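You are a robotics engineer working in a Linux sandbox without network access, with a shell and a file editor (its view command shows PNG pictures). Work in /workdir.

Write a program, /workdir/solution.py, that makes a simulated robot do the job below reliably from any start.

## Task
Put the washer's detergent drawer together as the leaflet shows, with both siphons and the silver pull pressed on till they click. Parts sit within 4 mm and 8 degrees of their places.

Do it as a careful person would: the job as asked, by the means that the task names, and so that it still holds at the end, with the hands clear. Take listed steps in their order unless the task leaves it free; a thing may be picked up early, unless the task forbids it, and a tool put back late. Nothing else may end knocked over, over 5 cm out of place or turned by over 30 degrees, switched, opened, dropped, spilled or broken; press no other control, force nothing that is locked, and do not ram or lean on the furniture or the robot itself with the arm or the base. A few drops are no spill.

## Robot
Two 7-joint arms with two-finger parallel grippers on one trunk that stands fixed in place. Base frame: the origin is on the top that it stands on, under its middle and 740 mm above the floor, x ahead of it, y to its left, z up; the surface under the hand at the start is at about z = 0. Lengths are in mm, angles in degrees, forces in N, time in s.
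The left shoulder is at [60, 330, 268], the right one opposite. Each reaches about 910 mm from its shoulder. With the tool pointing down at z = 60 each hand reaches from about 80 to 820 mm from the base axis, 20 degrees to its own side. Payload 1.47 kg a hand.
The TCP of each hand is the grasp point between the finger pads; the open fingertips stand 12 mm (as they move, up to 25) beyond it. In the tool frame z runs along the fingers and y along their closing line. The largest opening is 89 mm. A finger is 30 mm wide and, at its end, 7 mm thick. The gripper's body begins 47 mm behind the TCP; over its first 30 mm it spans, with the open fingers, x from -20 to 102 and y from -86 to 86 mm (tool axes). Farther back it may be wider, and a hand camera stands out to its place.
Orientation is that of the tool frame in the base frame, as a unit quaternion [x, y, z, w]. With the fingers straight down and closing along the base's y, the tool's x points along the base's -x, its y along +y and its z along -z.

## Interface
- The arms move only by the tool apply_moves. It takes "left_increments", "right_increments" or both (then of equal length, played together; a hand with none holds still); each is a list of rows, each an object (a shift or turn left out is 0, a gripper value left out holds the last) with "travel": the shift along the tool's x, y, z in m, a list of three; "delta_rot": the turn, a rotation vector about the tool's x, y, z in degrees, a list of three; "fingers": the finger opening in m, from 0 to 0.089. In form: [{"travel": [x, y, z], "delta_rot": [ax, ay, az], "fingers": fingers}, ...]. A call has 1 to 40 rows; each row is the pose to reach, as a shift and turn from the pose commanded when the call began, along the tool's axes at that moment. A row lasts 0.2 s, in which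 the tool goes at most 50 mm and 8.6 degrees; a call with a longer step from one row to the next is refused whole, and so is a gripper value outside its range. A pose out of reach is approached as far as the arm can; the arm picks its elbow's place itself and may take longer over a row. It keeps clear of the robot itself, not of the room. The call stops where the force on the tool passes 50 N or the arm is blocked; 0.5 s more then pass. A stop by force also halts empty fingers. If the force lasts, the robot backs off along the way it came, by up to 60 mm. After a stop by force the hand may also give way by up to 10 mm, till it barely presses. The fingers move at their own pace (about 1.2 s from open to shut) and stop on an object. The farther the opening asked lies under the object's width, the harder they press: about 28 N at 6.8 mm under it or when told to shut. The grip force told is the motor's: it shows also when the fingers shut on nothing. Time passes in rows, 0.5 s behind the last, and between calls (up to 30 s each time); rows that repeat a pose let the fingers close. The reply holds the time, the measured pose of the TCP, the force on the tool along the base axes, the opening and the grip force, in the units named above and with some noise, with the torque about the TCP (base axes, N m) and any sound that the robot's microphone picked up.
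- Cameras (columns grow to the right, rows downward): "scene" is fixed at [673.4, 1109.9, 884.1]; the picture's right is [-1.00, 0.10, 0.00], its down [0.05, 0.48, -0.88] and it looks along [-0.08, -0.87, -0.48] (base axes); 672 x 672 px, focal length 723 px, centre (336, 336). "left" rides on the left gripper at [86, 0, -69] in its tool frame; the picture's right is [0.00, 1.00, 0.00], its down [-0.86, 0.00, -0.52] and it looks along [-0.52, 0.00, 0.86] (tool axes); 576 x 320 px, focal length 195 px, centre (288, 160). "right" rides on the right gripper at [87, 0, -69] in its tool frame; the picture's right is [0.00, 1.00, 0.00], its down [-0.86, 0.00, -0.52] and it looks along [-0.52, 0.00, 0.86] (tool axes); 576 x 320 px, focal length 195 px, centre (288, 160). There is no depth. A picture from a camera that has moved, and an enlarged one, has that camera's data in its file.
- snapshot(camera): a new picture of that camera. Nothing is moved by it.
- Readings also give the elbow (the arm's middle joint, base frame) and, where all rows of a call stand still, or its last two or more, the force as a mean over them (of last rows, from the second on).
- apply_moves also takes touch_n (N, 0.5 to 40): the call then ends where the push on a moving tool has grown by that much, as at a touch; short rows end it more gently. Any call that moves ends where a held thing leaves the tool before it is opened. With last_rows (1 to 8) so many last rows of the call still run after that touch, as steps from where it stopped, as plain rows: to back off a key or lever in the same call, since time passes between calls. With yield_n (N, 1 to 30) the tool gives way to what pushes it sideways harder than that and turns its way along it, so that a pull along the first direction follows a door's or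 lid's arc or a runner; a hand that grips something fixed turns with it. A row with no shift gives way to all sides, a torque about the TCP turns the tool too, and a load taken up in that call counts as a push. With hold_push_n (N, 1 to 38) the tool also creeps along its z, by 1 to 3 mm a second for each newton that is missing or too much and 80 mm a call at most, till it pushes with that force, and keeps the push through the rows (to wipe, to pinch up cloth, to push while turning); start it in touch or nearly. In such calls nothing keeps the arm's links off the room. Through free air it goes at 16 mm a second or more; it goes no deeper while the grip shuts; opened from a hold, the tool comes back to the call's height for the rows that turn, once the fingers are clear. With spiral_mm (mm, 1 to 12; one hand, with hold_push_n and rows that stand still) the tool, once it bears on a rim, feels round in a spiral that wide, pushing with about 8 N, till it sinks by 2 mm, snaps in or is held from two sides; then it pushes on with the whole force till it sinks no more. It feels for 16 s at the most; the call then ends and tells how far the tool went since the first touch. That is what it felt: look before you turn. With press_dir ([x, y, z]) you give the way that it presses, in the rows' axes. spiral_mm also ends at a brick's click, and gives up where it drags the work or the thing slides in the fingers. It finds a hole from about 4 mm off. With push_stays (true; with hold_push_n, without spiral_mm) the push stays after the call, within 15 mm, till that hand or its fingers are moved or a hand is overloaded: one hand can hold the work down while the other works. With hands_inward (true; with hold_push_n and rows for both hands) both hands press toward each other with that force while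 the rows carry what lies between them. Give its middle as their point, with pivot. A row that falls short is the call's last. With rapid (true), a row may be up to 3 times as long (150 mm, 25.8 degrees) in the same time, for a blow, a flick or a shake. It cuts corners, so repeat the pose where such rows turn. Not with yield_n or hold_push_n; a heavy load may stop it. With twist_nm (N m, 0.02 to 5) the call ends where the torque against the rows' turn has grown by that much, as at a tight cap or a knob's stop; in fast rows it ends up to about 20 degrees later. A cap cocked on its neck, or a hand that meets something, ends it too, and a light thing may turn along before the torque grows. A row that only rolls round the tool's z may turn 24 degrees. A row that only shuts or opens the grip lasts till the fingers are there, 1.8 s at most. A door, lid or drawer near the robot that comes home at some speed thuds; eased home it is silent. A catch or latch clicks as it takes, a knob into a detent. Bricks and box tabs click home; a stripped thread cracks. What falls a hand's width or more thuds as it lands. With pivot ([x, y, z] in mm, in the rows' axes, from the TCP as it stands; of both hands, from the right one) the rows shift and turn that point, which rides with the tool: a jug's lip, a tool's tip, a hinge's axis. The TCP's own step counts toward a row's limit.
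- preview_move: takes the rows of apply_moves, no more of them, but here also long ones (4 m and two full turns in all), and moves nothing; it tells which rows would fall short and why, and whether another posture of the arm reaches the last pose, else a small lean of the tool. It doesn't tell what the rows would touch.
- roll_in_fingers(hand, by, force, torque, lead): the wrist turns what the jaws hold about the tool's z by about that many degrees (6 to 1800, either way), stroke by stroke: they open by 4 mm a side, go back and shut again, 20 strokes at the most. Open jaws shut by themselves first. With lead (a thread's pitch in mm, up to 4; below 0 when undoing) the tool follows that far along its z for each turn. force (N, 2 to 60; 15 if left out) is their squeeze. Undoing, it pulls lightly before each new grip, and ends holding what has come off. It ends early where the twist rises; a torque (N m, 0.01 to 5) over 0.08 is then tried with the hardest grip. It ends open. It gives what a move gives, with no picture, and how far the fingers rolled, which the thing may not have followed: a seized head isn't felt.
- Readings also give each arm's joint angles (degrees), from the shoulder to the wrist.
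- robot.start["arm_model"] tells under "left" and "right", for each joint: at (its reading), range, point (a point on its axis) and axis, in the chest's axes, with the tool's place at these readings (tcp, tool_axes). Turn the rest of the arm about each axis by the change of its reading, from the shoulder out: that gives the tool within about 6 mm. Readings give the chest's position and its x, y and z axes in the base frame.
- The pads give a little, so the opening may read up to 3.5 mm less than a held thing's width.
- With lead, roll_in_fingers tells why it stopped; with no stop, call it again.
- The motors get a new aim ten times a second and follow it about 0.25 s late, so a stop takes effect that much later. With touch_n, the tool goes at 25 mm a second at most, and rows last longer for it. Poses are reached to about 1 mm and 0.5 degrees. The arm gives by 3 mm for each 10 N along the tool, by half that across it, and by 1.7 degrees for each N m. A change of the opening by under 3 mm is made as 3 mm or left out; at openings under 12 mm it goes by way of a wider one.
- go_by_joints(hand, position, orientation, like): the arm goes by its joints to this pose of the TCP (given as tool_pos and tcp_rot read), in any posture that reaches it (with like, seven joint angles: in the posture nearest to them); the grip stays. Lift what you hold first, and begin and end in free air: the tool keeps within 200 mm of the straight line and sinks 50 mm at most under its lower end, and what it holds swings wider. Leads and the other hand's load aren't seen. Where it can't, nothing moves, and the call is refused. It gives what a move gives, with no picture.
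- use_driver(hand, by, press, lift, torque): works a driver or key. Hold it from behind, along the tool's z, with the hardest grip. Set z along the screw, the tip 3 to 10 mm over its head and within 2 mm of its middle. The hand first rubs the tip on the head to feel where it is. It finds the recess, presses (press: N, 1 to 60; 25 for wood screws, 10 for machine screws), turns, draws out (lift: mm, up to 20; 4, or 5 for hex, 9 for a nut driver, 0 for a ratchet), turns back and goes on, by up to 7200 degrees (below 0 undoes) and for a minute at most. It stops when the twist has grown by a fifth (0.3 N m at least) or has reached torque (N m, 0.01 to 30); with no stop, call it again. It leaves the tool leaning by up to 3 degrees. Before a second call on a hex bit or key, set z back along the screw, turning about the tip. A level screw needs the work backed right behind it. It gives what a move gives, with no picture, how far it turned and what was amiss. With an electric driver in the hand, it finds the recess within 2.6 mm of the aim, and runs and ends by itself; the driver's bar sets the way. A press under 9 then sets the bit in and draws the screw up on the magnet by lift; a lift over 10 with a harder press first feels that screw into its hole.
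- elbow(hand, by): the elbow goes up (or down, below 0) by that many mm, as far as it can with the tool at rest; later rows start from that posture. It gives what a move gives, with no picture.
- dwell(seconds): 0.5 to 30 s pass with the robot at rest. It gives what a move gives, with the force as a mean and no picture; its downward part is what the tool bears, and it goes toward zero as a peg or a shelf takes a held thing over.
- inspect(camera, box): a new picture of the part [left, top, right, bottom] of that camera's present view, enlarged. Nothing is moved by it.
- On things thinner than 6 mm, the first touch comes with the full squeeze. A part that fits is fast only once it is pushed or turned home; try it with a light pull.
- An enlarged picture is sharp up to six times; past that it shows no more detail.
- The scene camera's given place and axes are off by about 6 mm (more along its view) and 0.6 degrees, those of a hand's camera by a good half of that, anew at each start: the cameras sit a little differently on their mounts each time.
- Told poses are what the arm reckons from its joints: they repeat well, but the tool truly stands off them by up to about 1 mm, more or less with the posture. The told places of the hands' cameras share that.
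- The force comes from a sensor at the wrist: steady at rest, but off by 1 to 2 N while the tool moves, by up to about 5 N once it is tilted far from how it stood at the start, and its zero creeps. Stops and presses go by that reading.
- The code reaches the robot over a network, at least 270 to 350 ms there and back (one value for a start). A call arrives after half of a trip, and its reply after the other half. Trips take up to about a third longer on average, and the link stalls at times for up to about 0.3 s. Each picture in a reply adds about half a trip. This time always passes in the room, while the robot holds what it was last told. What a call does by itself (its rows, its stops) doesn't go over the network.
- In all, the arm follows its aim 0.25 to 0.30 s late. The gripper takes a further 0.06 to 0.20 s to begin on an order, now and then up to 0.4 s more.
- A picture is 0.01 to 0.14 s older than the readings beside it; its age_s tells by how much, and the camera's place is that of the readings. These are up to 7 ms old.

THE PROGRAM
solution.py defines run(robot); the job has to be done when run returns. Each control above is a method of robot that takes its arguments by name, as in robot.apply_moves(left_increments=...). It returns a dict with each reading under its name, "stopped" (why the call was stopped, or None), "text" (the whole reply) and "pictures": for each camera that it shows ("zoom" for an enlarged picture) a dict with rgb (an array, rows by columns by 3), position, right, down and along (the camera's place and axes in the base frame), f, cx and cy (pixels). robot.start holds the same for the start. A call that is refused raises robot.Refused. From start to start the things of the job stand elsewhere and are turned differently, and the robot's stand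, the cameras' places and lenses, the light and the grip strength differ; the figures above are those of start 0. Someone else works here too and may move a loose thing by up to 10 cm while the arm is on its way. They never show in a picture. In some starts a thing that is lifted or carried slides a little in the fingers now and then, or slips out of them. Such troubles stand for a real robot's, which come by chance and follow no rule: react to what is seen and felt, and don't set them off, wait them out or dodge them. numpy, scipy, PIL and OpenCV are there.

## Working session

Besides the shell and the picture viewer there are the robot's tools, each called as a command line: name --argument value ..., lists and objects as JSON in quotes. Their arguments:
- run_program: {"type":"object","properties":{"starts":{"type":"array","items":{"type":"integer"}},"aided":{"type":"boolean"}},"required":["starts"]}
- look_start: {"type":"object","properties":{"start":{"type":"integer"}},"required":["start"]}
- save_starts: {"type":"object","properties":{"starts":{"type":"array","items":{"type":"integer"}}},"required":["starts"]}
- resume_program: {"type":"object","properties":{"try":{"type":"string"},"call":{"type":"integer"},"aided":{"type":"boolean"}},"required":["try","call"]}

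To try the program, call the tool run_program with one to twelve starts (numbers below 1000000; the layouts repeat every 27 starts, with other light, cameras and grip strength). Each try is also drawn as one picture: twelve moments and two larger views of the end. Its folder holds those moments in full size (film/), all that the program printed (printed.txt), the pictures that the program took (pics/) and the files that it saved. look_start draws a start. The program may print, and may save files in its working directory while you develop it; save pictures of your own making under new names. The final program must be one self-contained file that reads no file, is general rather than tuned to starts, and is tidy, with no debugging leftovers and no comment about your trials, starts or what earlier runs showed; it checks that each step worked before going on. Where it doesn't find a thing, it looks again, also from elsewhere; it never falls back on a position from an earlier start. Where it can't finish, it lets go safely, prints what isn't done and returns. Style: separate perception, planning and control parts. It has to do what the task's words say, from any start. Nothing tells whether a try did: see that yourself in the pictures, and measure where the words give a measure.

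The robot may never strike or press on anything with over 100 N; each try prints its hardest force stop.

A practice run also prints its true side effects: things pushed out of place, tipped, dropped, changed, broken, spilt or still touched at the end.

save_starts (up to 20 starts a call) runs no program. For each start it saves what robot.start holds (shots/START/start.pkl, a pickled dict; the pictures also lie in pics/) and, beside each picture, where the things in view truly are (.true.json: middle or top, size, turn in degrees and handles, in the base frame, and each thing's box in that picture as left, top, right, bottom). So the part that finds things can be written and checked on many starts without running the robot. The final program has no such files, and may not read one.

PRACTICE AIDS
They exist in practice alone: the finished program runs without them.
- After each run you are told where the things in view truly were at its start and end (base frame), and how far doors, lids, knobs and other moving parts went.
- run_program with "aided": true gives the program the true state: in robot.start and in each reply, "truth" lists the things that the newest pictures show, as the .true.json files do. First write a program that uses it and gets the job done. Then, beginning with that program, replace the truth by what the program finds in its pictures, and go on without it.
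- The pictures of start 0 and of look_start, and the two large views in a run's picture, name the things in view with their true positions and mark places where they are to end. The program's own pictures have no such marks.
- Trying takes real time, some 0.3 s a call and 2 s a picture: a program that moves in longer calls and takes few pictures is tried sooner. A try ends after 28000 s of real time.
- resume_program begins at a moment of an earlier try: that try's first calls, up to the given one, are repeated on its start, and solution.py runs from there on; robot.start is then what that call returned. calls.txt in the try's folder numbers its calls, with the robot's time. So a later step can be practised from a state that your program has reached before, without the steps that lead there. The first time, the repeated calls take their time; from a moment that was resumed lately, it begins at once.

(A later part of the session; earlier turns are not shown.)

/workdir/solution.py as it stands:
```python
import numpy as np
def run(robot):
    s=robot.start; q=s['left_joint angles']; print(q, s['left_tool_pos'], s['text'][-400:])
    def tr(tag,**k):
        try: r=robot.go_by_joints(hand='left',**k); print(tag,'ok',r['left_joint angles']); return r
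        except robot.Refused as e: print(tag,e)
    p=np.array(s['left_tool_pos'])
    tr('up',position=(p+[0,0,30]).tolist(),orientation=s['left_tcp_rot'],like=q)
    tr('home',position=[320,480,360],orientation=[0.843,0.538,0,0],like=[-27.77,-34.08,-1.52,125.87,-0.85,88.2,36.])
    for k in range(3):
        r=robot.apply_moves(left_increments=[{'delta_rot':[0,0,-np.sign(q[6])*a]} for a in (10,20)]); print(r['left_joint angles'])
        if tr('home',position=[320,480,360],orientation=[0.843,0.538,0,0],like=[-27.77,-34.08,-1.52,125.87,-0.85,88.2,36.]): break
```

```bash
cd /workdir; ls; wc -l src/*; cat build.py; cat src/geom.py src/parts.py
```

```text
base.py
build.py
cadfit.py
cal13.pkl
cal8.pkl
cal8b.pkl
cal9.pkl
collect_tail.py
dev.py
dev_tail.py
mont.py
o1.txt
o2.txt
off.py
pics
poses13_0.pkl
poses13_17.pkl
poses13_2.pkl
poses13_20.pkl
runs
shots
show.sh
solution.py
src
start0
t1.py
t10.py
t11.py
t12.py
t2.py
t3.py
t4.py
t5.py
t6.py
t7.py
t8.py
t9.py
tab.py
  208 src/geom.py
  198 src/grasp.py
  143 src/hand.py
  184 src/job.py
   70 src/kin.py
  119 src/look.py
  205 src/parts.py
  146 src/room.py
   29 src/scene.py
  388 src/vision.py
 1690 total
"""build.py final | dev [stop_at] [state.pkl]"""
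import sys,base64,re,zlib
src=''.join(open(f'/workdir/src/{f}.py').read() for f in 'geom parts vision scene kin room grasp hand look job'.split())
if sys.argv[1]=='final':
    src=''.join(l for l in src.splitlines(True) if not l.rstrip().endswith('# dev')).replace(' as e:',':')
else:
    stop=sys.argv[2] if len(sys.argv)>2 and sys.argv[2]!='-' else ''
    res=base64.b64encode(zlib.compress(open(sys.argv[3],'rb').read())).decode() if len(sys.argv)>3 else ''
    src+=open('/workdir/dev_tail.py').read().replace("pickle.loads(__import__('base64').b64decode(RESUME))","pickle.loads(__import__('zlib').decompress(__import__('base64').b64decode(RESUME)))")+f'STOP_AT={stop!r}\nRESUME={res!r}\n'
compile(src,'solution.py','exec'); open('/workdir/solution.py','w').write(src); print(len(src.splitlines()),'lines')
"""Assembles the washer's detergent drawer. Lengths are in mm, angles in degrees, poses are 4 x 4 matrices."""
import collections
import contextlib
import functools
import itertools
from dataclasses import dataclass, field, replace

import cv2
import numpy as np
from scipy.spatial.transform import Rotation

cv2.setNumThreads(1)

# ======================================================================================================================
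# Geometry
# ======================================================================================================================
X, Y, Z = np.eye(3)


def unit(v):
    v = np.asarray(v, float)
    return v / np.maximum(np.linalg.norm(v, axis=-1, keepdims=True), 1e-12)


def cross(a, b):
    return a[..., [1, 2, 0]] * b[..., [2, 0, 1]] - a[..., [2, 0, 1]] * b[..., [1, 2, 0]]


def turn(axis, by=1.0):
    """Rotation matrix of the rotation vector axis * by."""
    return Rotation.from_rotvec(np.asarray(axis, float) * by, degrees=True).as_matrix()


def rotvec(rot):
    return Rotation.from_matrix(rot).as_rotvec(degrees=True)


def pose(position=(0, 0, 0), rot=None):
    out = np.eye(4)
    out[:3, 3] = position
    if rot is not None:
        out[:3, :3] = rot
    return out


def inverse(t):
    return pose(-t[:3, :3].T @ t[:3, 3], t[:3, :3].T)


def apply(t, points):
    return np.asarray(points, float) @ t[:3, :3].T + t[:3, 3]


def shifted(t, by):
    return pose(t[:3, 3] + by, t[:3, :3])


def nudged(t, twist):
    """The pose shifted by twist[:3] and turned about its own origin by twist[3:], both in the outer frame."""
    return pose(t[:3, 3] + twist[:3], turn(twist[3:]) @ t[:3, :3])


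def twist_between(a, b):
    return np.r_[b[:3, 3] - a[:3, 3], rotvec(b[:3, :3] @ a[:3, :3].T)]


def gap(a, b):
    """Distance and angle between two poses."""
    twist = twist_between(a, b)
    return np.linalg.norm(twist[:3]), np.linalg.norm(twist[3:])


def yaw_of(t):
    return np.degrees(np.arctan2(t[1, 0], t[0, 0]))


def angle(a, b):
    return np.degrees(np.arccos(np.clip(np.dot(a, b), -1, 1)))


class Box:
    """A block given by its extents, optionally placed by a pose; `bevel` rounds its edges (along x, y and z)."""

    def __init__(self, xs, ys, zs, bevel=0.3, at=None):
        limits = np.sort(np.array([xs, ys, zs], float), axis=1)
        self.half = (limits[:, 1] - limits[:, 0]) / 2
        self.frame = (np.eye(4) if at is None else at) @ pose(limits.mean(axis=1))
        self.bevel = np.broadcast_to(bevel, 3)

    def planes(self):
        normals = np.vstack([self.frame[:3, :3].T, -self.frame[:3, :3].T])
        return normals, normals @ self.frame[:3, 3] + np.tile(self.half, 2)

    def distance(self, points):
        over = np.abs(apply(inverse(self.frame), points)) - self.half
        return np.linalg.norm(np.maximum(over, 0), axis=-1) + np.minimum(over.max(axis=-1), 0)

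    def skin(self, step):
        axes = [np.linspace(-h, h, int(np.ceil(2 * h / step)) + 1) for h in self.half]
        grid = np.stack(np.meshgrid(*axes), -1).reshape(-1, 3)
        return apply(self.frame, grid[(np.abs(grid) >= self.half - 1e-6).any(axis=1)])

    def edges(self, step):
        """Rows of: centre of the rounding, tangent, both faces' normals, radius, limb side (0 for a true edge)."""
        rows, axes = [], self.frame[:3, :3].T
        for k, (a, b) in itertools.product(range(3), itertools.product((-1, 1), repeat=2)):
            i, j, r = (k + 1) % 3, (k + 2) % 3, self.bevel[k]
            length = max(self.half[k] - max(self.bevel[i], self.bevel[j]), 0)
            count = max(int(2 * length / step + 0.6), 2 if length > 0.8 else 0)
            for s in ((np.arange(count) + 0.5) / max(count, 1) * 2 - 1) * length:
                centre = s * axes[k] + a * (self.half[i] - r) * axes[i] + b * (self.half[j] - r) * axes[j]
                rows.append(np.r_[self.frame[:3, 3] + centre, axes[k], a * axes[i], b * axes[j], r, 0])
        return rows


class Rod:
    """An upright cylinder."""

    def __init__(self, x, y, radius, zs, bevel=0.3):
        self.centre = np.array([x, y, np.mean(zs)])
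        self.radius, self.half, self.bevel = radius, abs(zs[1] - zs[0]) / 2, bevel

    @staticmethod
    def _ring(count):
        angles = np.arange(count) * 2 * np.pi / count
        return np.c_[np.cos(angles), np.sin(angles), 0 * angles]

    def planes(self):
        normals = np.vstack([self._ring(12), Z, -Z])
        return normals, normals @ self.centre + np.r_[np.full(12, 0.965 * self.radius), self.half, self.half]

    def distance(self, points):
        d = points - self.centre
        over = np.stack([np.hypot(d[..., 0], d[..., 1]) - self.radius, np.abs(d[..., 2]) - self.half], -1)
        return np.linalg.norm(np.maximum(over, 0), axis=-1) + np.minimum(over.max(axis=-1), 0)

    def skin(self, step):
        ring = self._ring(max(8, int(2 * np.pi * self.radius / step))) * self.radius
        heights = np.linspace(-self.half, self.half, int(np.ceil(2 * self.half / step)) + 1)
        return self.centre + np.vstack([ring + h * Z for h in heights] + [self.half * Z, -self.half * Z])

    def edges(self, step):
        rows, r = [], self.bevel
        for out, end in itertools.product(self._ring(2 * int(np.pi * self.radius / step + 3.77)), (-1, 1)):
            centre = self.centre + (self.radius - r) * out + end * (self.half - r) * Z
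            rows.append(np.r_[centre, cross(Z, out), out, end * Z, r, 0])
        count = int(2 * self.half / step + 0.77)
        for s, side in itertools.product(((np.arange(count) + 0.5) / count * 2 - 1) * (self.half - r), (-1, 1)):
            rows.append(np.r_[self.centre + s * Z, Z, X, Y, self.radius, side])
        return rows


class Shape:
    """A union of convex solids."""

    def __init__(self, solids, step=3.0):
        self.solids, self.step = solids, step
        planes = [s.planes() for s in solids]
        self.normals = np.vstack([n for n, _ in planes]).astype(np.float32)
        self.offsets = np.concatenate([d for _, d in planes]).astype(np.float32)
        self.first_plane = np.cumsum([0] + [len(d) for _, d in planes[:-1]])
        self.skin = np.vstack([s.skin(6.0) for s in solids])
        self.low, self.high = self.skin.min(axis=0), self.skin.max(axis=0)
        self.middle = (self.low + self.high) / 2
        self.radius = np.linalg.norm(self.skin - self.middle, axis=1).max()
        self._edges = None

    def distance(self, points):
        return np.min([s.distance(points) for s in self.solids], axis=0)

    @property
    def edges(self):
        """Samples of the convex edges and round limbs that lie on the union's surface."""
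        if self._edges is None:
            rows = np.array([row for s in self.solids for row in s.edges(self.step)])
            centre, n1, n2, r, limb = rows[:, :3], rows[:, 6:9], rows[:, 9:12], rows[:, 12:13], rows[:, 13] != 0
            corner = centre + r * (n1 + n2)
            beside = [corner + 0.1 * (a * n1 + b * n2) for a, b in ((1, 1), (1, -1), (-1, 1))]
            free = np.all([self.distance(p) > 0 for p in beside], axis=0)
            self._edges = rows[np.where(limb, self.distance(centre + (r + 0.1) * X) > 0, free)]
        return self._edges

    def pierced(self, eye, points, beyond=False):
        """Whether the lines of sight from eye to the points (or on past them) pass through the shape."""
        room = self.offsets - self.normals @ eye.astype(np.float32)
        rate = (points - eye).astype(np.float32) @ self.normals.T
        with np.errstate(divide="ignore", invalid="ignore"):
            at = room / rate
        enter = np.maximum.reduceat(np.where(rate < 0, at, 0), self.first_plane, axis=1)
        leave = np.minimum.reduceat(np.where(rate >= 0, at, np.inf), self.first_plane, axis=1)
        return (np.maximum(enter, 0) < np.minimum(leave, np.inf if beyond else 1)).any(axis=1)

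    def visible_edges(self, eye):
        """Points, tangents and outward directions of the edges seen from eye, and which of them are outline."""
        e = self.edges
        centre, tangent, n1, n2, r, side = e[:, :3], e[:, 3:6], e[:, 6:9], e[:, 9:12], e[:, 12:13], e[:, 13]
        sight = unit(eye - centre)
        across = unit(cross(tangent, sight))
        f1, f2, limb = (n1 * sight).sum(1), (n2 * sight).sum(1), side != 0
        across *= np.where(limb, side, np.sign((across * (n1 + n2)).sum(1)))[:, None]
        contour = limb | (f1 * f2 < 0)
        points = centre + r * np.where(contour[:, None], across, unit(n1 + n2))
        probe = np.where(limb[:, None], centre + (r + 0.2) * across, centre + (r + 0.1) * (n1 + n2))
        crease = (np.minimum(f1, f2) > 0) & (r[:, 0] < 2)
        index = np.flatnonzero((contour | crease) & (np.abs((tangent * sight).sum(1)) < 0.97))
        index = index[~self.pierced(eye, probe[index])]
        outline = contour[index] & ~self.pierced(eye, probe[index] + 0.6 * across[index], beyond=True)
        return points[index], tangent[index], across[index], outline, index


# ======================================================================================================================
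# The things of the job
# ======================================================================================================================
SIDES = (-1, 1)
BOARD_TOP = 8
TABLE_MIDDLE = np.array([450, 0])


def _both(low, high):
    return (low, high), (-low, -high)


def _tube(outer, inner, zs, bevel):
    """The four walls of a rectangular tube, given by its outer and inner half sizes."""
    return ([Box((-outer[0], outer[0]), ys, zs, bevel) for ys in _both(inner[1], outer[1])]
            + [Box(xs, (-inner[1], inner[1]), zs, bevel) for xs in _both(inner[0], outer[0])])


def _shell():
    """Its frame: x across the lanes, y from the front wall to the posts, z up from its underside."""
    solids = _tube((85, 115), (82, 112), (0, 40), 0.3) + [Box((-82, 82), (-112, 112), (0, 3))]
    solids += [Box((x, x + 3), (-112, 112), (3, 40)) for x in (-18, 35)]
    for y, walls in ((70, (-82, -22)), (2, (-82, -22)), (-25, (38, 78))):
        solids += [Box((x, x + 4), (y + s * 2.6, y + s * 5.6), (3, 38), 0.5) for x in walls for s in SIDES]
    solids += [Box((-15, 35), (y - 1.5, y + 1.5), (27, 40), 0.5) for y in (-102.8, -13.2)]
    solids += [Box((x, x + 4), (-101.3, -14.7), (3, 33)) for x in (-15, 31)]
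    solids += [Box((-70, -30), (y - 1.5, y + 1.5), (3, 12), 0.5) for y in (-85.3, -30.7)]
    for x, y, r in ((10, 78, 5), (60, 55, 7)):
        solids += [Rod(x, y, r, (8, 35), 1.5), Rod(x, y, r + 3.5, (3, 8))]
    return Shape(solids + [Box((3, 17), (23, 27), (3, 32), 0.8)])


def _board(half_width, rails):
    """A wooden board with rails, each given as middle, half length, half thickness and top."""
    return Shape([Box((-half_width, half_width), (-130, 130), (0, BOARD_TOP))]
                 + [Box((x - a, x + a), (y - b, y + b), (BOARD_TOP, top)) for x, y, a, b, top in rails], 6.0)


def _leaflet():
    sheet = Box((-210, 210), (0, 3), (0, 301), at=pose((0, -98, 4), turn(X, -30)))
    return Shape([sheet, Box((-210, 210), (-95, 96), (0, 2))], 8.0)


def _siphon(radius):
    return Shape([Rod(0, 0, radius, (0, 38), 0.2), Rod(0, 0, radius + 1.8, (38, 48), 1.2)], 2.0)


def _flap(half_width):
    return Shape([Box((-half_width, half_width), (-1.9, 1.9), (0, 53), 0.8)], 2.5)


def _catch():
    return Shape(_tube((10.6, 5.75), (7.6, 2.75), (0, 36), 0.3) + [Box((-13, 13), (-8, 8), (36, 48), 1.4)], 2.0)


def _cup():
    return Shape(_tube((30.5, 25), (27.5, 22), (0, 48), (1, 1, 4.3)) + [Box((-27.5, 27.5), (-22, 22), (0, 3))])


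def _cover():
    return Shape([Box((-24.3, 24.3), (-42.5, 42.5), (0, 4)), Box((-3, 3), (-16, 16), (4, 22), 1.0)], 2.5)


def _panel():
    """Its back face lies in y = 0, with the hooks behind it."""
    solids = [Box((-95, 95), (-14, 0), (0, 58), 1.0)]
    solids += [Box(xs, (-14, 0), (55, 70), 1.0) for xs in _both(50.2, 95)]
    for xs in _both(61, 81):
        solids += [Box(xs, (0, 7.7), (40, 45), 0.5), Box(xs, (4.2, 7.7), (20, 41), 0.5)]
    return Shape(solids)


def _pull():
    """A channel that opens downward, with its lip toward -y."""
    legs = [Box((-49, 49), ys, (0, 12)) for ys in _both(7.8, 10.8)]
    return Shape(legs + [Box((-49, 49), (-10.8, 10.8), (10, 22), 1.5), Box((-40, 40), (-20.8, -9), (17, 22), 1.5)], 2.5)


@dataclass(eq=False)
class Pinch:
    """Two opposite faces to hold a part by: a spot midway between them, their normal and their distance."""
    spot: tuple
    axis: np.ndarray
    width: float
    cost: float = 0.0
    depths: tuple = (2, 4, 6)  # how far the fingertips may go past the spot


@dataclass(eq=False)
class Thing:
    name: str
    shape: Shape
    colour: str
    rests: tuple = (np.eye(3),)  # the ways that it can lie, the handiest first
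    twins: int = 1  # it looks the same at so many turns about its z
    pose: np.ndarray = None

    @property
    def middle(self):
        return apply(self.pose, self.shape.middle)

    def eased(self, at):
        """The rotation of a pose, eased into the nearest way that the thing can lie."""
        spins = np.linspace(0, 360, self.twins if self.twins < 3 else 120, endpoint=False)
        ups = [at[:3, :3] @ turn(Z, spin) @ rest[2] for rest in self.rests for spin in spins]
        up = max(ups, key=lambda v: v[2])
        return turn(unit(cross(up, Z)), angle(up, Z)) @ at[:3, :3]


@dataclass(eq=False)
class Part(Thing):
    pinches: list = field(default_factory=list)
    base: Thing = None  # what it is fitted to
    seat: tuple = (0, 0, 0)  # in the frame of its base
    lead_in: float = 0.0  # how far over its seat it begins to engage
    clicks: bool = False
    fitted: bool = False


def drawer():
    """The shell, the things that stand around it, and the parts in the order of the leaflet."""
    up, lying, over = np.eye(3), turn(X, 90), turn(X, 180)

    def siphon(colour, radius, seat):
        pinches = [Pinch((0, 0, 42), X, 2 * radius + 3.6, 0, (3, 5, 7))]
        pinches += [Pinch((0, 0, z), X, 2 * radius, 2, (3, 5, 7)) for z in (21, 9)]
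        return Part(f"{colour} siphon", _siphon(radius), colour, (up, turn(X, 87), over), 24,
                    pinches=pinches, seat=seat, lead_in=27, clicks=True)

    def flap(name, colour, half_width, seat):
        pinches = [Pinch((0, 0, 46), Y, 3.8), Pinch((0, 0, 44), X, 2 * half_width, 6, (0, 3, 6))]
        return Part(name, _flap(half_width), colour, (up, lying), 2, pinches=pinches, seat=seat, lead_in=37)

    catch_pinches = [Pinch((x, 0, 42), Y, 16, abs(x) / 4) for x in (0, -8, 8)]
    catch_pinches += [Pinch((0, y, 42), X, 26, 1 + abs(y) / 2) for y in (0, -4, 4)]
    cup_pinches = [Pinch((0, 0, 40), Y, 50), Pinch((0, 0, 40), X, 61, 1), Pinch((0, 0, 10), Y, 50, 6)]
    cup_pinches += [Pinch((0, s * 23.5, 41), Y, 3, 3) for s in SIDES] + [Pinch((s * 29, 0, 41), X, 3, 4) for s in SIDES]
    panel_pinches = [Pinch((x, -7, 50), Y, 14, abs(x) / 12) for x in (0, -25, 25)]
    panel_pinches += [Pinch((s * 80, -7, 35), Z, 70, 8) for s in SIDES]
    pull_pinches = [Pinch((0, -5, 19.5), Y, 31.6, 0, (6, 9, 12)), Pinch((0, -17.5, 19.5), X, 80, 4, (1, 2.5, 4)),
                    Pinch((0, -6, 11), Z, 22, 1)]
    parts = [
        siphon("pink", 10.8, (60, 55, 8)),
        siphon("blue", 8.8, (10, 78, 8)),
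        Part("release catch", _catch(), "green", (up, turn(X, 87), turn(Y, 86), over), 2, seat=(10, 25, 3), lead_in=29,
             pinches=catch_pinches),
        flap("orange flap", "orange", 21, (60, -25, 3)),
        flap("teal flap", "teal", 31, (-50, 2, 3)),
        flap("dark sieve", "dark", 31, (-50, 70, 3)),
        Part("slotted cover", _cover(), "yellow", (up, turn(Y, 138)), 2, seat=(10, -58, 33), lead_in=7,
             pinches=[Pinch((0, 0, 16), X, 6), Pinch((0, 0, 2), X, 48.6, 8)]),
        Part("gel cup", _cup(), "purple", (up, lying, turn(Y, 90), over), 2, seat=(-50, -58, 3), lead_in=37,
             pinches=cup_pinches),
        Part("front panel", _panel(), "white", (up, lying), seat=(0, -115.6, 0), lead_in=40, pinches=panel_pinches),
        Part("silver pull", _pull(), "silver", (up, turn(X, -90), turn(X, 55), over), seat=(0, -7, 48), lead_in=22,
             pinches=pull_pinches, clicks=True)]
    insert_rails = [(-50, -85 + s * 4.5, 15, 2, 22) for s in SIDES] + [(50, y, 25, 3, 16) for y in (50, 100)]
    panel_rails = [(x, -75 + s * 4.5, 20, 2, 22) for x in (-50, 50) for s in SIDES]
    panel_rails += [(0, y, 50, 2.5, 22) for y in (85, 105)]
    around = [Thing("leaflet", _leaflet(), "white"), Thing("insert board", _board(100, insert_rails), "wood"),
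              Thing("panel board", _board(105, panel_rails), "wood")]
    shell = Thing("shell", _shell(), "white")
    for part in parts:
        part.base = parts[-2] if part is parts[-1] else shell
    return shell, around, parts


CAMERA = pose((86, 0, -69), np.c_[Y, (-0.857, 0, -0.516), (-0.516, 0, 0.857)])
FULL_OPENING = 89.0
NARROW = 14  # the opening at which the fingers hide least


def fingertip(width):
    """How far the fingertips stand beyond the tool point at this opening."""
    return 24.6 - 55 + np.sqrt(55 ** 2 - (width / 2 - 9.5) ** 2)


def finger_solids(width):
    half, tip, solids = width / 2, fingertip(width), []
    for x, y0, y1, z0, z1 in ((15, 0, 7, 0, 39), (7.5, 6, 12, 9, 40), (13, 2, 17, 39, 54), (13, -4, 45, 54, 82)):
        solids += [Box((-x, x), ys, (tip - z1, tip - z0)) for ys in _both(half + y0, half + y1)]
    return solids


def finger_links(width):
    """What else of the gripper shows in its own camera."""
    half, tip = width / 2, fingertip(width)
    links = [Box((-11, 11), ys, (max(tip - 70, -50), tip - 45)) for ys in _both(half - 4, half + 36)]
    return links + [Box((10, 31), (-55, 55), (-50, -45))]


@functools.cache
def gripper_shape(width):
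    return Shape(finger_solids(width)[:6] + finger_links(width))


@functools.cache
def hand_skin(width, tips_only=False):
    """Points on the gripper, its camera and the wrist, in the tool frame."""
    tips = [s.skin(4.0) for s in finger_solids(width)[:4]]
    body = [Box((-23, 31), (-55, 55), (-150, -45)), Box((-62, -23), (-21, 21), (-129, -76)),
            Box((69, 116), (-19, 19), (-104, -60)), Box((31, 90), (-15, 15), (-128, -84)), Rod(0, 0, 48, (-260, -140))]
    return np.vstack(tips if tips_only else tips + [s.skin(10.0) for s in finger_solids(width)[4:] + body])
```

```bash
cd /workdir; cat src/vision.py src/scene.py
```

```text
# ======================================================================================================================
# Perception
# ======================================================================================================================
FAINT_EDGE = 0.04
# How far a guessed pose may be off, in shifts and turns: of a camera's mount, of a part, of a thing flat on the table.
MOUNT_PLAY = (5, 5, 5, 0.5, 0.5, 0.5)
LOOSE = (8, 8, 8, 12, 12, 12)
FLAT = (8, 8, 0.3, 0.1, 0.1, 5)
# Hue, its spread, and the saturations at which a colour begins and is full.
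HUES = {"pink": (20, 20, 0.08, 0.2), "purple": (68, 18, 0.1, 0.25), "blue": (138, 22, 0.15, 0.3),
        "teal": (190, 16, 0.15, 0.3), "green": (232, 16, 0.15, 0.35), "yellow": (277, 9, 0.25, 0.5),
        "orange": (298, 12, 0.45, 0.75), "wood": (300, 20, 0.08, 0.18)}


def _ramp(value, zero, one):
    return np.clip((value - zero) / (one - zero), 0, 1)


class View:
    """A picture from a hand's camera, whose told place is corrected by that hand's `mount`."""

    def __init__(self, picture, hand):
        self.hand, self.tool = hand, hand.tool
        self.gripper = Thing("gripper", gripper_shape(round(hand.width)), "dark", pose=hand.tool)
        self.f, self.centre = picture["f"], np.array([picture["cx"], picture["cy"]]) - 0.5
        axes = np.array([picture["right"], picture["down"], picture["along"]]).T
        self.told = pose(picture["position"], Rotation.from_matrix(axes).as_matrix())
        self.rgb, self.size = picture["rgb"], np.array(picture["rgb"].shape[1::-1])
        self._masked_with = self._clear = None

    @property
    def camera(self):
        return self.told @ self.hand.mount

    def project(self, points):
        q = apply(inverse(self.camera), points)
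        return self.centre + self.f * q[..., :2] / np.maximum(q[..., 2:], 8)

    def grain(self, point):
        """The size of a pixel at this point."""
        return max(apply(inverse(self.camera), point)[2], 40) / self.f

    def silhouette(self, solids, at, margin):
        mask = np.zeros(self.size[::-1], np.uint8)
        for solid in solids:
            corners = np.clip(self.project(apply(at, solid.skin(400.0))), -9000, 9000)
            hull = cv2.convexHull(corners.round().astype(np.int32))
            cv2.fillConvexPoly(mask, hull, 1)
            cv2.polylines(mask, [hull], True, 1, 1 + 2 * int(margin))
        return mask > 0

    @property
    def clear(self):
        """Where the gripper doesn't cover the picture."""
        if self._masked_with is not self.hand.mount:
            covered = self.silhouette(self.gripper.shape.solids, self.tool, 2 + self.f / 100)
            self._masked_with, self._clear = self.hand.mount, ~covered
        return self._clear

    def tones(self):
        return np.log(cv2.GaussianBlur(self.rgb.astype(np.float32), (0, 0), 0.8) + 20)

    def chroma(self):
        """Red and blue against green."""
        return self.tones[..., ::2] - self.tones[..., 1:2]

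    def likeness(self, colour):
        """How well each pixel has a colour, from 0 to 1."""
        red, blue = cv2.split(self.chroma() - self.hand.white)
        saturation, hue = cv2.cartToPolar(red, blue, angleInDegrees=True)
        if colour in HUES:
            middle, spread, faint, full = HUES[colour]
            return _ramp(np.abs((hue - middle + 180) % 360 - 180), 1.5 * spread, spread) * _ramp(saturation, faint, full)
        light = self.tones[..., 1] - np.percentile(self.tones[::4, ::4, 1], 60)
        if colour == "dark":
            return _ramp(light, -0.3, -0.9) * _ramp(saturation, 0.6, 0.3)
        return _ramp(saturation, 0.28, 0.14) * _ramp(light, -0.6, 0.3)

    def grain_lines(self):
        """Each pixel's edge as a vector of twice its angle, so that clutter cancels out in a blur."""
        gx, gy = (cv2.Sobel(self.tones, cv2.CV_32F, *order, scale=1 / 8) for order in ((1, 0), (0, 1)))
        xx, yy, xy = (cv2.transform(a * b, np.ones((1, 3))) for a, b in ((gx, gx), (gy, gy), (gx, gy)))
        return np.dstack([xx - yy, 2 * xy]) / (xx + yy + (2 * FAINT_EDGE) ** 2)[..., None]

    def shows(self, points):
        """Which points lie in the picture and clear of the gripper; at the fingers they may be in front of it."""
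        pixels, local = self.project(points), apply(inverse(self.tool), points)
        x, y = np.clip(pixels.round(), 0, self.size - 1).astype(int).T
        clear = self.clear[y, x]
        doubtful = ~clear & (np.abs(local) < (70, 100, 75)).all(axis=1)
        if doubtful.any():
            eye = apply(inverse(self.tool), self.camera[:3, 3])
            clear[doubtful] = ~self.gripper.shape.pierced(eye, local[doubtful] + 1.5 * (X + Z))
            clear[doubtful] &= ~self.gripper.shape.pierced(eye, local[doubtful] - 1.5 * (X + Z))
        return clear & ((pixels > 2) & (pixels < self.size - 3)).all(axis=1)


def _sample(image, pixels):
    return cv2.remap(image, pixels.astype(np.float32), None, cv2.INTER_LINEAR, borderMode=cv2.BORDER_REPLICATE)


@dataclass
class Match:
    """Points on a thing's edges, the picture's normals to them, and how far off and how plain the picture's edges are."""
    view: View
    points: np.ndarray
    normals: np.ndarray
    offsets: np.ndarray
    strengths: np.ndarray
    outline: np.ndarray


def match_edges(view, shape, at, reach, others):
    """Looks for the picture's edges within about `reach` mm of those that the shape would show at this pose."""
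    eye = view.camera[:3, 3]
    points, tangents, outward, outline, _ = shape.visible_edges(apply(inverse(at), eye))
    keep = view.shows(apply(at, points))
    for other in others:
        if keep.any():
            local = inverse(other.pose)
            keep[keep] = ~other.shape.pierced(apply(local, eye), apply(local @ at, points[keep]))
    if not keep.any():
        return None
    points, tangents, outward = apply(at, points[keep]), tangents[keep] @ at[:3, :3].T, outward[keep] @ at[:3, :3].T
    pixels = view.project(points)
    along = unit(view.project(points + 0.1 * tangents) - pixels)
    normals = along[:, ::-1] * (1, -1)
    normals *= np.sign(((view.project(points + 0.1 * outward) - pixels) * normals).sum(1))[:, None]
    sigma = max(reach / view.grain(points.mean(axis=0)), 1.0)
    steps = np.arange(-int(2.5 * sigma + 3), int(2.5 * sigma + 3) + 1)
    lines = pixels[:, None] + steps[:, None] * normals[:, None]
    profiles = sum(_sample(view.tones, lines + k * along[:, None]) for k in (-2.5, 0, 2.5)) / 3
    slope, steps = np.linalg.norm(profiles[:, 2:] - profiles[:, :-2], axis=2) / 2, steps[1:-1]
    peaks = np.zeros_like(slope)
    peaks[:, 1:-1] = slope[:, 1:-1] * ((slope[:, 1:-1] >= slope[:, 2:]) & (slope[:, 1:-1] > slope[:, :-2]))
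    plain = peaks ** 2 / (peaks ** 2 + FAINT_EDGE ** 2)
    best = np.clip((np.sqrt(plain * peaks / (peaks + 0.2)) * np.exp(-0.5 * (steps / sigma) ** 2)).argmax(axis=1), 1, len(steps) - 2)
    rows = np.arange(len(best))
    a, b, c = (slope[rows, best + k] for k in (-1, 0, 1))
    offsets = steps[best] + np.clip(0.5 * (a - c) / np.minimum(a - 2 * b + c, -1e-6), -1, 1)
    return Match(view, points, normals, offsets, plain[rows, best], outline[keep])


def _jacobians(match, pivot):
    """How the edge points move along their normals (in pixels) with a twist of the thing, and of the camera."""
    camera = match.view.camera
    q = apply(inverse(camera), match.points)
    n = match.normals
    g = np.c_[n, -(n * q[:, :2]).sum(1) / q[:, 2]] * match.view.f / q[:, 2:]
    world = g @ camera[:3, :3].T
    return np.c_[world, np.radians(cross(match.points - pivot, world))], -np.c_[g, np.radians(cross(q, g))]


def _solve(jacobian, offsets, weights, noise, stiffness, pull):
    """The step that best explains the offsets, with little heed to those far off, against a Gaussian prior."""
    step = np.zeros(len(pull))
    for _ in range(5):
        heed = weights / (1 + ((offsets - jacobian @ step) / noise) ** 2) ** 2 / noise ** 2
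        step = np.linalg.solve(jacobian.T @ (jacobian * heed[:, None]) + stiffness,
                               jacobian.T @ (heed * offsets) + stiffness @ pull)
    return step


def fit(shape, guess, views, play, reaches, others=(), axes=np.eye(3), hands=()):
    """Moves a shape from a guessed pose onto the pictures' edges, and corrects the mounts of `hands` along with it.

    `play` tells how far the guess may be off, in shifts and turns along `axes`.
    """
    at, centre = guess, pose(shape.middle)
    frame = np.kron(np.eye(2), axes)
    stiffness = np.diag(np.r_[np.zeros(6), np.tile(1 / np.array(MOUNT_PLAY) ** 2, len(hands))])
    stiffness[:6, :6] = frame @ np.diag(1 / np.array(play, float) ** 2) @ frame.T
    for reach in reaches:
        matches = [m for m in (match_edges(view, shape, at, reach, others) for view in views) if m]
        if not matches:
            break
        pivot, rows, noise = apply(at, shape.middle), [], []
        for m in matches:
            by_thing, by_camera = _jacobians(m, pivot)
            rows.append(np.hstack([by_thing] + [by_camera * (hand is m.view.hand) for hand in hands]))
            noise.append(np.full(len(by_thing), np.hypot(0.8 * reach / m.view.grain(pivot), 0.7)))
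        pull = np.concatenate([twist_between(at @ centre, guess @ centre)]
                              + [twist_between(np.eye(4), inverse(hand.mount)) for hand in hands])
        step = _solve(np.vstack(rows), np.concatenate([m.offsets for m in matches]),
                      0.3 * np.concatenate([m.strengths for m in matches]), np.concatenate(noise), stiffness, pull)
        at = nudged(at @ centre, step[:6]) @ inverse(centre)
        for hand, twist in zip(hands, step[6:].reshape(-1, 6)):
            hand.mount = hand.mount @ nudged(np.eye(4), twist)
    return at


def support(shape, at, views, others=(), reach=0.5):
    """The share of the shape's edges in view that the pictures bear out, and how many samples were in view."""
    hits, weights = 0.0, 0.0
    for view in views:
        m = match_edges(view, shape, at, reach, others)
        if m:
            sigma = np.hypot(reach / view.grain(m.points.mean(axis=0)), 0.6)
            weight = np.where(m.outline, 1.0, 0.5)
            hits += (weight * m.strengths * np.exp(-0.5 * (m.offsets / sigma) ** 2)).sum()
            weights += weight.sum()
    return hits / (weights + 5), weights


class Probe:
    """Scores many poses of a thing at once, by blurred maps of the pictures' edges and of the thing's colour."""

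    def __init__(self, thing, views, others):
        self.thing, self.views, self.maps = thing, views, {}
        shape = thing.shape
        seen = np.zeros(len(shape.edges))
        for rest, (a, b) in itertools.product(thing.rests, ((0, 0.1), (1, 0.3), (-1, -0.3), (0.3, -1), (-0.3, 1))):
            seen[shape.visible_edges(shape.middle + 900 * rest.T @ (0.7 * a, 0.7 * b, 1))[4]] += 1
        rng = np.random.default_rng(0)
        e = shape.edges[np.argsort(rng.random(len(seen)) ** (1 / (seen + 1e-6)))[-int(70 + shape.radius):]]
        tangents, n1, n2, self.sides = e[:, 3:6], e[:, 6:9], e[:, 9:12], e[:, 13].astype(np.float32)
        points = e[:, :3] + 0.7 * e[:, 12:13] * (n1 + n2) * (self.sides == 0)[:, None]
        bulge = ((shape.skin @ unit(n1 + n2).T).max(axis=0) - (points * unit(n1 + n2)).sum(1))
        self.on_hull = ((bulge < 4) | (self.sides != 0)).astype(np.float32)
        self.limbs = (e[:, 12] * self.sides).astype(np.float32)
        self.points = np.c_[points, np.ones(len(e))].T.astype(np.float32)
        self.lines = np.c_[cross(points, tangents), tangents].T.astype(np.float32)
        self.faces = [np.c_[n, -(n * points).sum(1)].T.astype(np.float32) for n in (n1, n2, cross(n1 + n2, tangents))]
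        body = shape.skin[rng.choice(len(shape.skin), 24)]
        self.body = np.c_[shape.middle + 0.9 * (body - shape.middle), np.ones(24)].T.astype(np.float32)
        self.layers = []
        for view in views:
            free = view.clear.copy()
            for other in others:
                free &= ~view.silhouette(other.shape.solids, other.pose, 1)
            layers = np.dstack([view.grain_lines(), view.likeness(thing.colour), np.ones(free.shape, np.float32)])
            self.layers.append(layers * free[..., None])

    def _blurred(self, k, sigma):
        """Edge vectors with the colour's gradient; colour with openness; and the maps' shrinkage."""
        sigma = 1.3 ** round(np.log(max(sigma, 1.0)) / np.log(1.3))
        if (k, sigma) not in self.maps:
            shrink = 2 ** int(np.clip(np.log2(sigma / 1.5), 0, 4))
            small = cv2.resize(self.layers[k], None, fx=1 / shrink, fy=1 / shrink, interpolation=cv2.INTER_AREA)
            small = cv2.GaussianBlur(small, (0, 0), sigma / shrink)
            lines = small[..., :2] * max(1.0, 0.7 * sigma)
            lines /= np.maximum(np.linalg.norm(lines, axis=2, keepdims=True), 1)
            colour = small[..., 2] / np.maximum(small[..., 3], 0.05)
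            slope = [-2.5 * sigma / shrink * g * small[..., 3] for g in np.gradient(colour)[::-1]]
            self.maps[k, sigma] = np.dstack([lines] + slope).astype(np.float32), small[..., 2:].copy(), shrink
        return self.maps[k, sigma]

    def _pixels(self, view, q, shrink):
        scale = view.f / shrink / np.maximum(q[:, 2], 30)
        cx, cy = ((view.centre + 0.5) / shrink - 0.5).tolist()
        return q[:, 0] * scale + cx, q[:, 1] * scale + cy, scale

    def _view_sums(self, k, poses, blur):
        view = self.views[k]
        local = (inverse(view.camera) @ poses)[:, :3].astype(np.float32)
        rot, shift = local[..., :3], local[..., 3]
        lines, colours, shrink = self._blurred(k, blur * view.f / max(np.median(shift[:, 2]), 60))
        x, y, scale = self._pixels(view, (local.reshape(-1, 4) @ self.points).reshape(len(poses), 3, -1), shrink)
        skew = cross(shift[:, None], rot.transpose(0, 2, 1)).transpose(0, 2, 1)
        nx, ny = (np.c_[rot[:, i], skew[:, i]] @ self.lines for i in (0, 1))
        norm = 1 / (np.hypot(nx, ny) + 1e-3)
        nx, ny = nx * norm, ny * norm
        eye = np.c_[-np.einsum("nij,ni->nj", rot, shift), np.ones(len(poses), np.float32)]
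        f1, f2, outward = (eye @ face for face in self.faces)
        limb = self.sides != 0
        x, y = x + nx * self.limbs * scale, y + ny * self.limbs * scale
        found = cv2.remap(lines, x, y, cv2.INTER_LINEAR)
        free = cv2.remap(colours, x, y, cv2.INTER_LINEAR)[..., 1]
        shown, rim = limb | (f1 > 0) | (f2 > 0), (limb | (f1 * f2 < 0)) * self.on_hull
        agree = (found[..., 0] * (nx * nx - ny * ny) + found[..., 1] * 2 * nx * ny) * shown
        contrast = (found[..., 2] * nx + found[..., 3] * ny) * np.where(limb, self.sides, np.sign(outward)) * rim
        x, y, _ = self._pixels(view, (local.reshape(-1, 4) @ self.body).reshape(len(poses), 3, -1), shrink)
        fill = cv2.remap(colours, x, y, cv2.INTER_LINEAR)
        return np.array([[a.mean(axis=1) for a in sums] for sums in (
            (agree, contrast, fill[..., 0]), (free * shown + 0.07, free * rim + 0.03, fill[..., 1] + 0.1))])

    def scores(self, poses, blur):
        sums = np.zeros((2, 3, len(poses)))
        middles = poses[:, :3, :3] @ self.thing.shape.middle + poses[:, :3, 3]
        for k, view in enumerate(self.views):
            beyond = (np.abs(view.project(middles) - view.size / 2) - view.size / 2).max(axis=1)
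            shown = np.flatnonzero(beyond < 0.5 * self.thing.shape.radius * view.f / 300)
            for rows in np.array_split(shown, len(shown) // 1500 + 1) if len(shown) else ():
                sums[..., rows] += self._view_sums(k, poses[rows], blur)
        heed = (0.8, 0.1, 0.1) if self.thing.colour == "silver" else (0.45, 0.3, 0.25)
        return heed @ (sums[0] / (sums[1] + np.array([0.3, 0.12, 0.5])[:, None]))

    def interest(self, points):
        """How much of the thing's colour, with edges to it, shows around each point."""
        total, seen = np.zeros(len(points)), np.full(len(points), 0.5)
        for view, layers in zip(self.views, self.layers):
            near = cv2.dilate(layers[..., 2].copy(), np.ones((3, 3), np.uint8))
            marks = np.dstack([np.hypot(layers[..., 0], layers[..., 1]) * near, layers[..., 3]])
            pixels = view.project(points)
            inside = view.shows(points)
            if inside.any():
                size = 3 + int(1.6 * self.thing.shape.radius / view.grain(points[inside].mean(axis=0)))
                x, y = pixels[inside].astype(int).T
                marks = cv2.blur(marks, (size, size))[y, x]
                total[inside] += marks[:, 0]
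                seen[inside] += marks[:, 1]
        return total / seen

    def climb(self, poses, blur, freedoms):
        """One step uphill for each pose, in those of its shifts and turns that are free."""
        middle, rows = self.thing.shape.middle, np.arange(len(poses))
        stride = 0.6 * blur * np.repeat([1, np.degrees(1.4 / self.thing.shape.radius)], 3)

        def moved(steps):
            twists = steps * stride
            out = np.repeat(poses[:, None], steps.shape[1], axis=1)
            spins = Rotation.from_rotvec(twists[..., 3:].reshape(-1, 3), degrees=True).as_matrix()
            out[..., :3, :3] = spins.reshape(len(poses), -1, 3, 3) @ out[..., :3, :3]
            out[..., :3, 3] += twists[..., :3] + (poses[:, None, :3, :3] - out[..., :3, :3]) @ middle
            return out, self.scores(out.reshape(-1, 4, 4), blur).reshape(len(poses), -1)

        axes = np.eye(6)[list(freedoms)]
        near, near_scores = moved(np.tile(np.vstack([axes, -axes]), (len(poses), 1, 1)))
        uphill = unit((near_scores[:, :len(axes)] - near_scores[:, len(axes):]) @ axes)
        far, far_scores = moved(uphill[:, None] * np.array([0, 0.5, 1.2, 2.2])[:, None])
        scores = np.c_[near_scores, far_scores]
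        best = scores.argmax(axis=1)
        return np.concatenate([near, far], axis=1)[rows, best], scores[rows, best]


def _distinct(thing, poses, scores, apart, count):
    """The best poses that differ from each other in place or turn."""
    order = np.argsort(-scores)[:4000]
    poses, kept = poses[order], []
    middles = poses[:, :3, :3] @ thing.shape.middle + poses[:, :3, 3]
    while len(poses) and len(kept) < count:
        kept.append(poses[0])
        axis, roll = poses[:, :3, 2] @ poses[0, :3, 2], poses[:, :3, 0] @ poses[0, :3, 0]
        roll = roll if thing.twins == 1 else np.abs(roll) if thing.twins == 2 else axis
        other = (np.linalg.norm(middles - middles[0], axis=1) > apart) | (np.minimum(axis, roll) < 0.92)
        poses, middles = poses[other], middles[other]
    return np.array(kept)


def _laid(thing, at, floors):
    """The pose eased into the nearest way of lying, on each of the floors."""
    rot = thing.eased(at)
    level = pose(apply(at, thing.shape.middle) - rot @ thing.shape.middle, rot)
    lowest = apply(level, thing.shape.skin)[:, 2].min()
    return [shifted(level, (floor - lowest) * Z) for floor in floors if abs(floor - lowest) < 7]


def search(thing, views, centre, radius, known, floors=(5,), hints=()):
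    """The pose of a thing within `radius` of `centre` that the pictures bear out best, and its support."""
    shape, loose = thing.shape, isinstance(thing, Part)
    lookalikes = [t for t in known if t.name == "leaflet" or {t.colour, thing.colour} <= {"white", "silver"}]
    probe = Probe(thing, views, lookalikes)
    blur = float(np.clip(shape.radius / 7, 4, 14))
    span = np.arange(-radius, radius + 1, 1.4 * blur)
    cells = np.array([(x, y, z) for x in span for y in span for z in floors if np.hypot(x, y) <= radius])
    cells[:, :2] += centre[:2]
    interest = probe.interest(cells + shape.middle[2] * Z)
    cells = cells[np.argsort(-interest)[:min(2500, max(1, (interest >= 0.4 * interest.max()).sum()))]]
    starts = []
    for rest in thing.rests:
        sweep = 360 / thing.twins if abs(rest[2, 2]) > 0.99 else 360
        lift = ((shape.middle - shape.skin) @ rest[2]).max()
        for yaw in np.arange(0, sweep, np.degrees(1.4 * blur / shape.radius)):
            poses = np.tile(pose(rot=turn(Z, yaw) @ rest), (len(cells), 1, 1))
            poses[:, :3, 3] = cells + lift * Z - poses[0, :3, :3] @ shape.middle
            starts.append(poses)
    starts = np.concatenate(starts)
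    poses = _distinct(thing, starts, probe.scores(starts, blur), 2.2 * blur, 48)
    for shrink, count in ((1, 48), (0.7, 32), (0.5, 20), (0.35, 14), (0.22, 10 if loose else 5)):
        for _ in range(3):
            poses, scores = probe.climb(poses, shrink * blur, range(6) if loose else (0, 1, 5))
        poses = _distinct(thing, poses, scores, blur, count)

    def tried(guess, reaches):
        at = fit(shape, guess, views, LOOSE if loose else FLAT, reaches, known)
        share, count = support(shape, at, views, known)
        sunk = max(0, -2 - apply(at, shape.skin)[:, 2].min())
        return (share + probe.scores(at[None], 1.5)[0]) * (count + 1) ** 0.1 - sunk / 30, at, share

    results = sorted((tried(guess, (2, 1.4, 1, 0.7, 0.5)) for guess in [*poses, *hints]), key=lambda r: -r[0])
    if loose:
        results += [tried(guess, (1, 0.7, 0.5, 0.4)) for r in results[:3] for guess in _laid(thing, r[1], (0, BOARD_TOP))]
    DEBUG[:] = sorted(results, key=lambda r: -r[0])  # dev
    return max(results, key=lambda r: r[0])[1:]
DEBUG = []  # dev


class Scene:
    """What is known of where the things are."""

    def __init__(self):
        self.shell, (self.leaflet, *self.boards), self.parts = drawer()

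    def known(self, *but):
        return [t for t in (self.leaflet, *self.boards, self.shell, *self.parts) if t.pose is not None and t not in but]

    def put(self, thing, at):
        """Notes a thing's pose; what is fitted to it goes along."""
        for part in self.parts:
            if part.fitted and part.base is thing:
                self.put(part, at @ inverse(thing.pose) @ part.pose)
        thing.pose = at


def fit_held(part, view, hold, others):
    """How the part sits in the fingers, where it can have slid and swung; with its support."""
    tool, results = view.tool, []
    pads = tool @ pose((0, 0, fingertip(10) - 6))
    for x, z, swing in [(0, 0, 0)] + [np.multiply(step, side) for step in np.diag([6, 6, 10]) for side in SIDES]:
        guess = pads @ pose((x, 0, z), turn(Y, swing)) @ inverse(pads) @ tool @ inverse(hold)
        at = fit(part.shape, guess, [view], (2, 0.4, 1.5, 0.6, 3, 0.6), (2.5, 1.5, 1, 0.7, 0.5, 0.35, 0.3), others, tool[:3, :3])
        share = support(part.shape, at, [view], others, 0.3)[0]
        results.append((share + 0.06 * (not results), inverse(at) @ tool, share))
    return max(results, key=lambda result: result[0])[1:]
```

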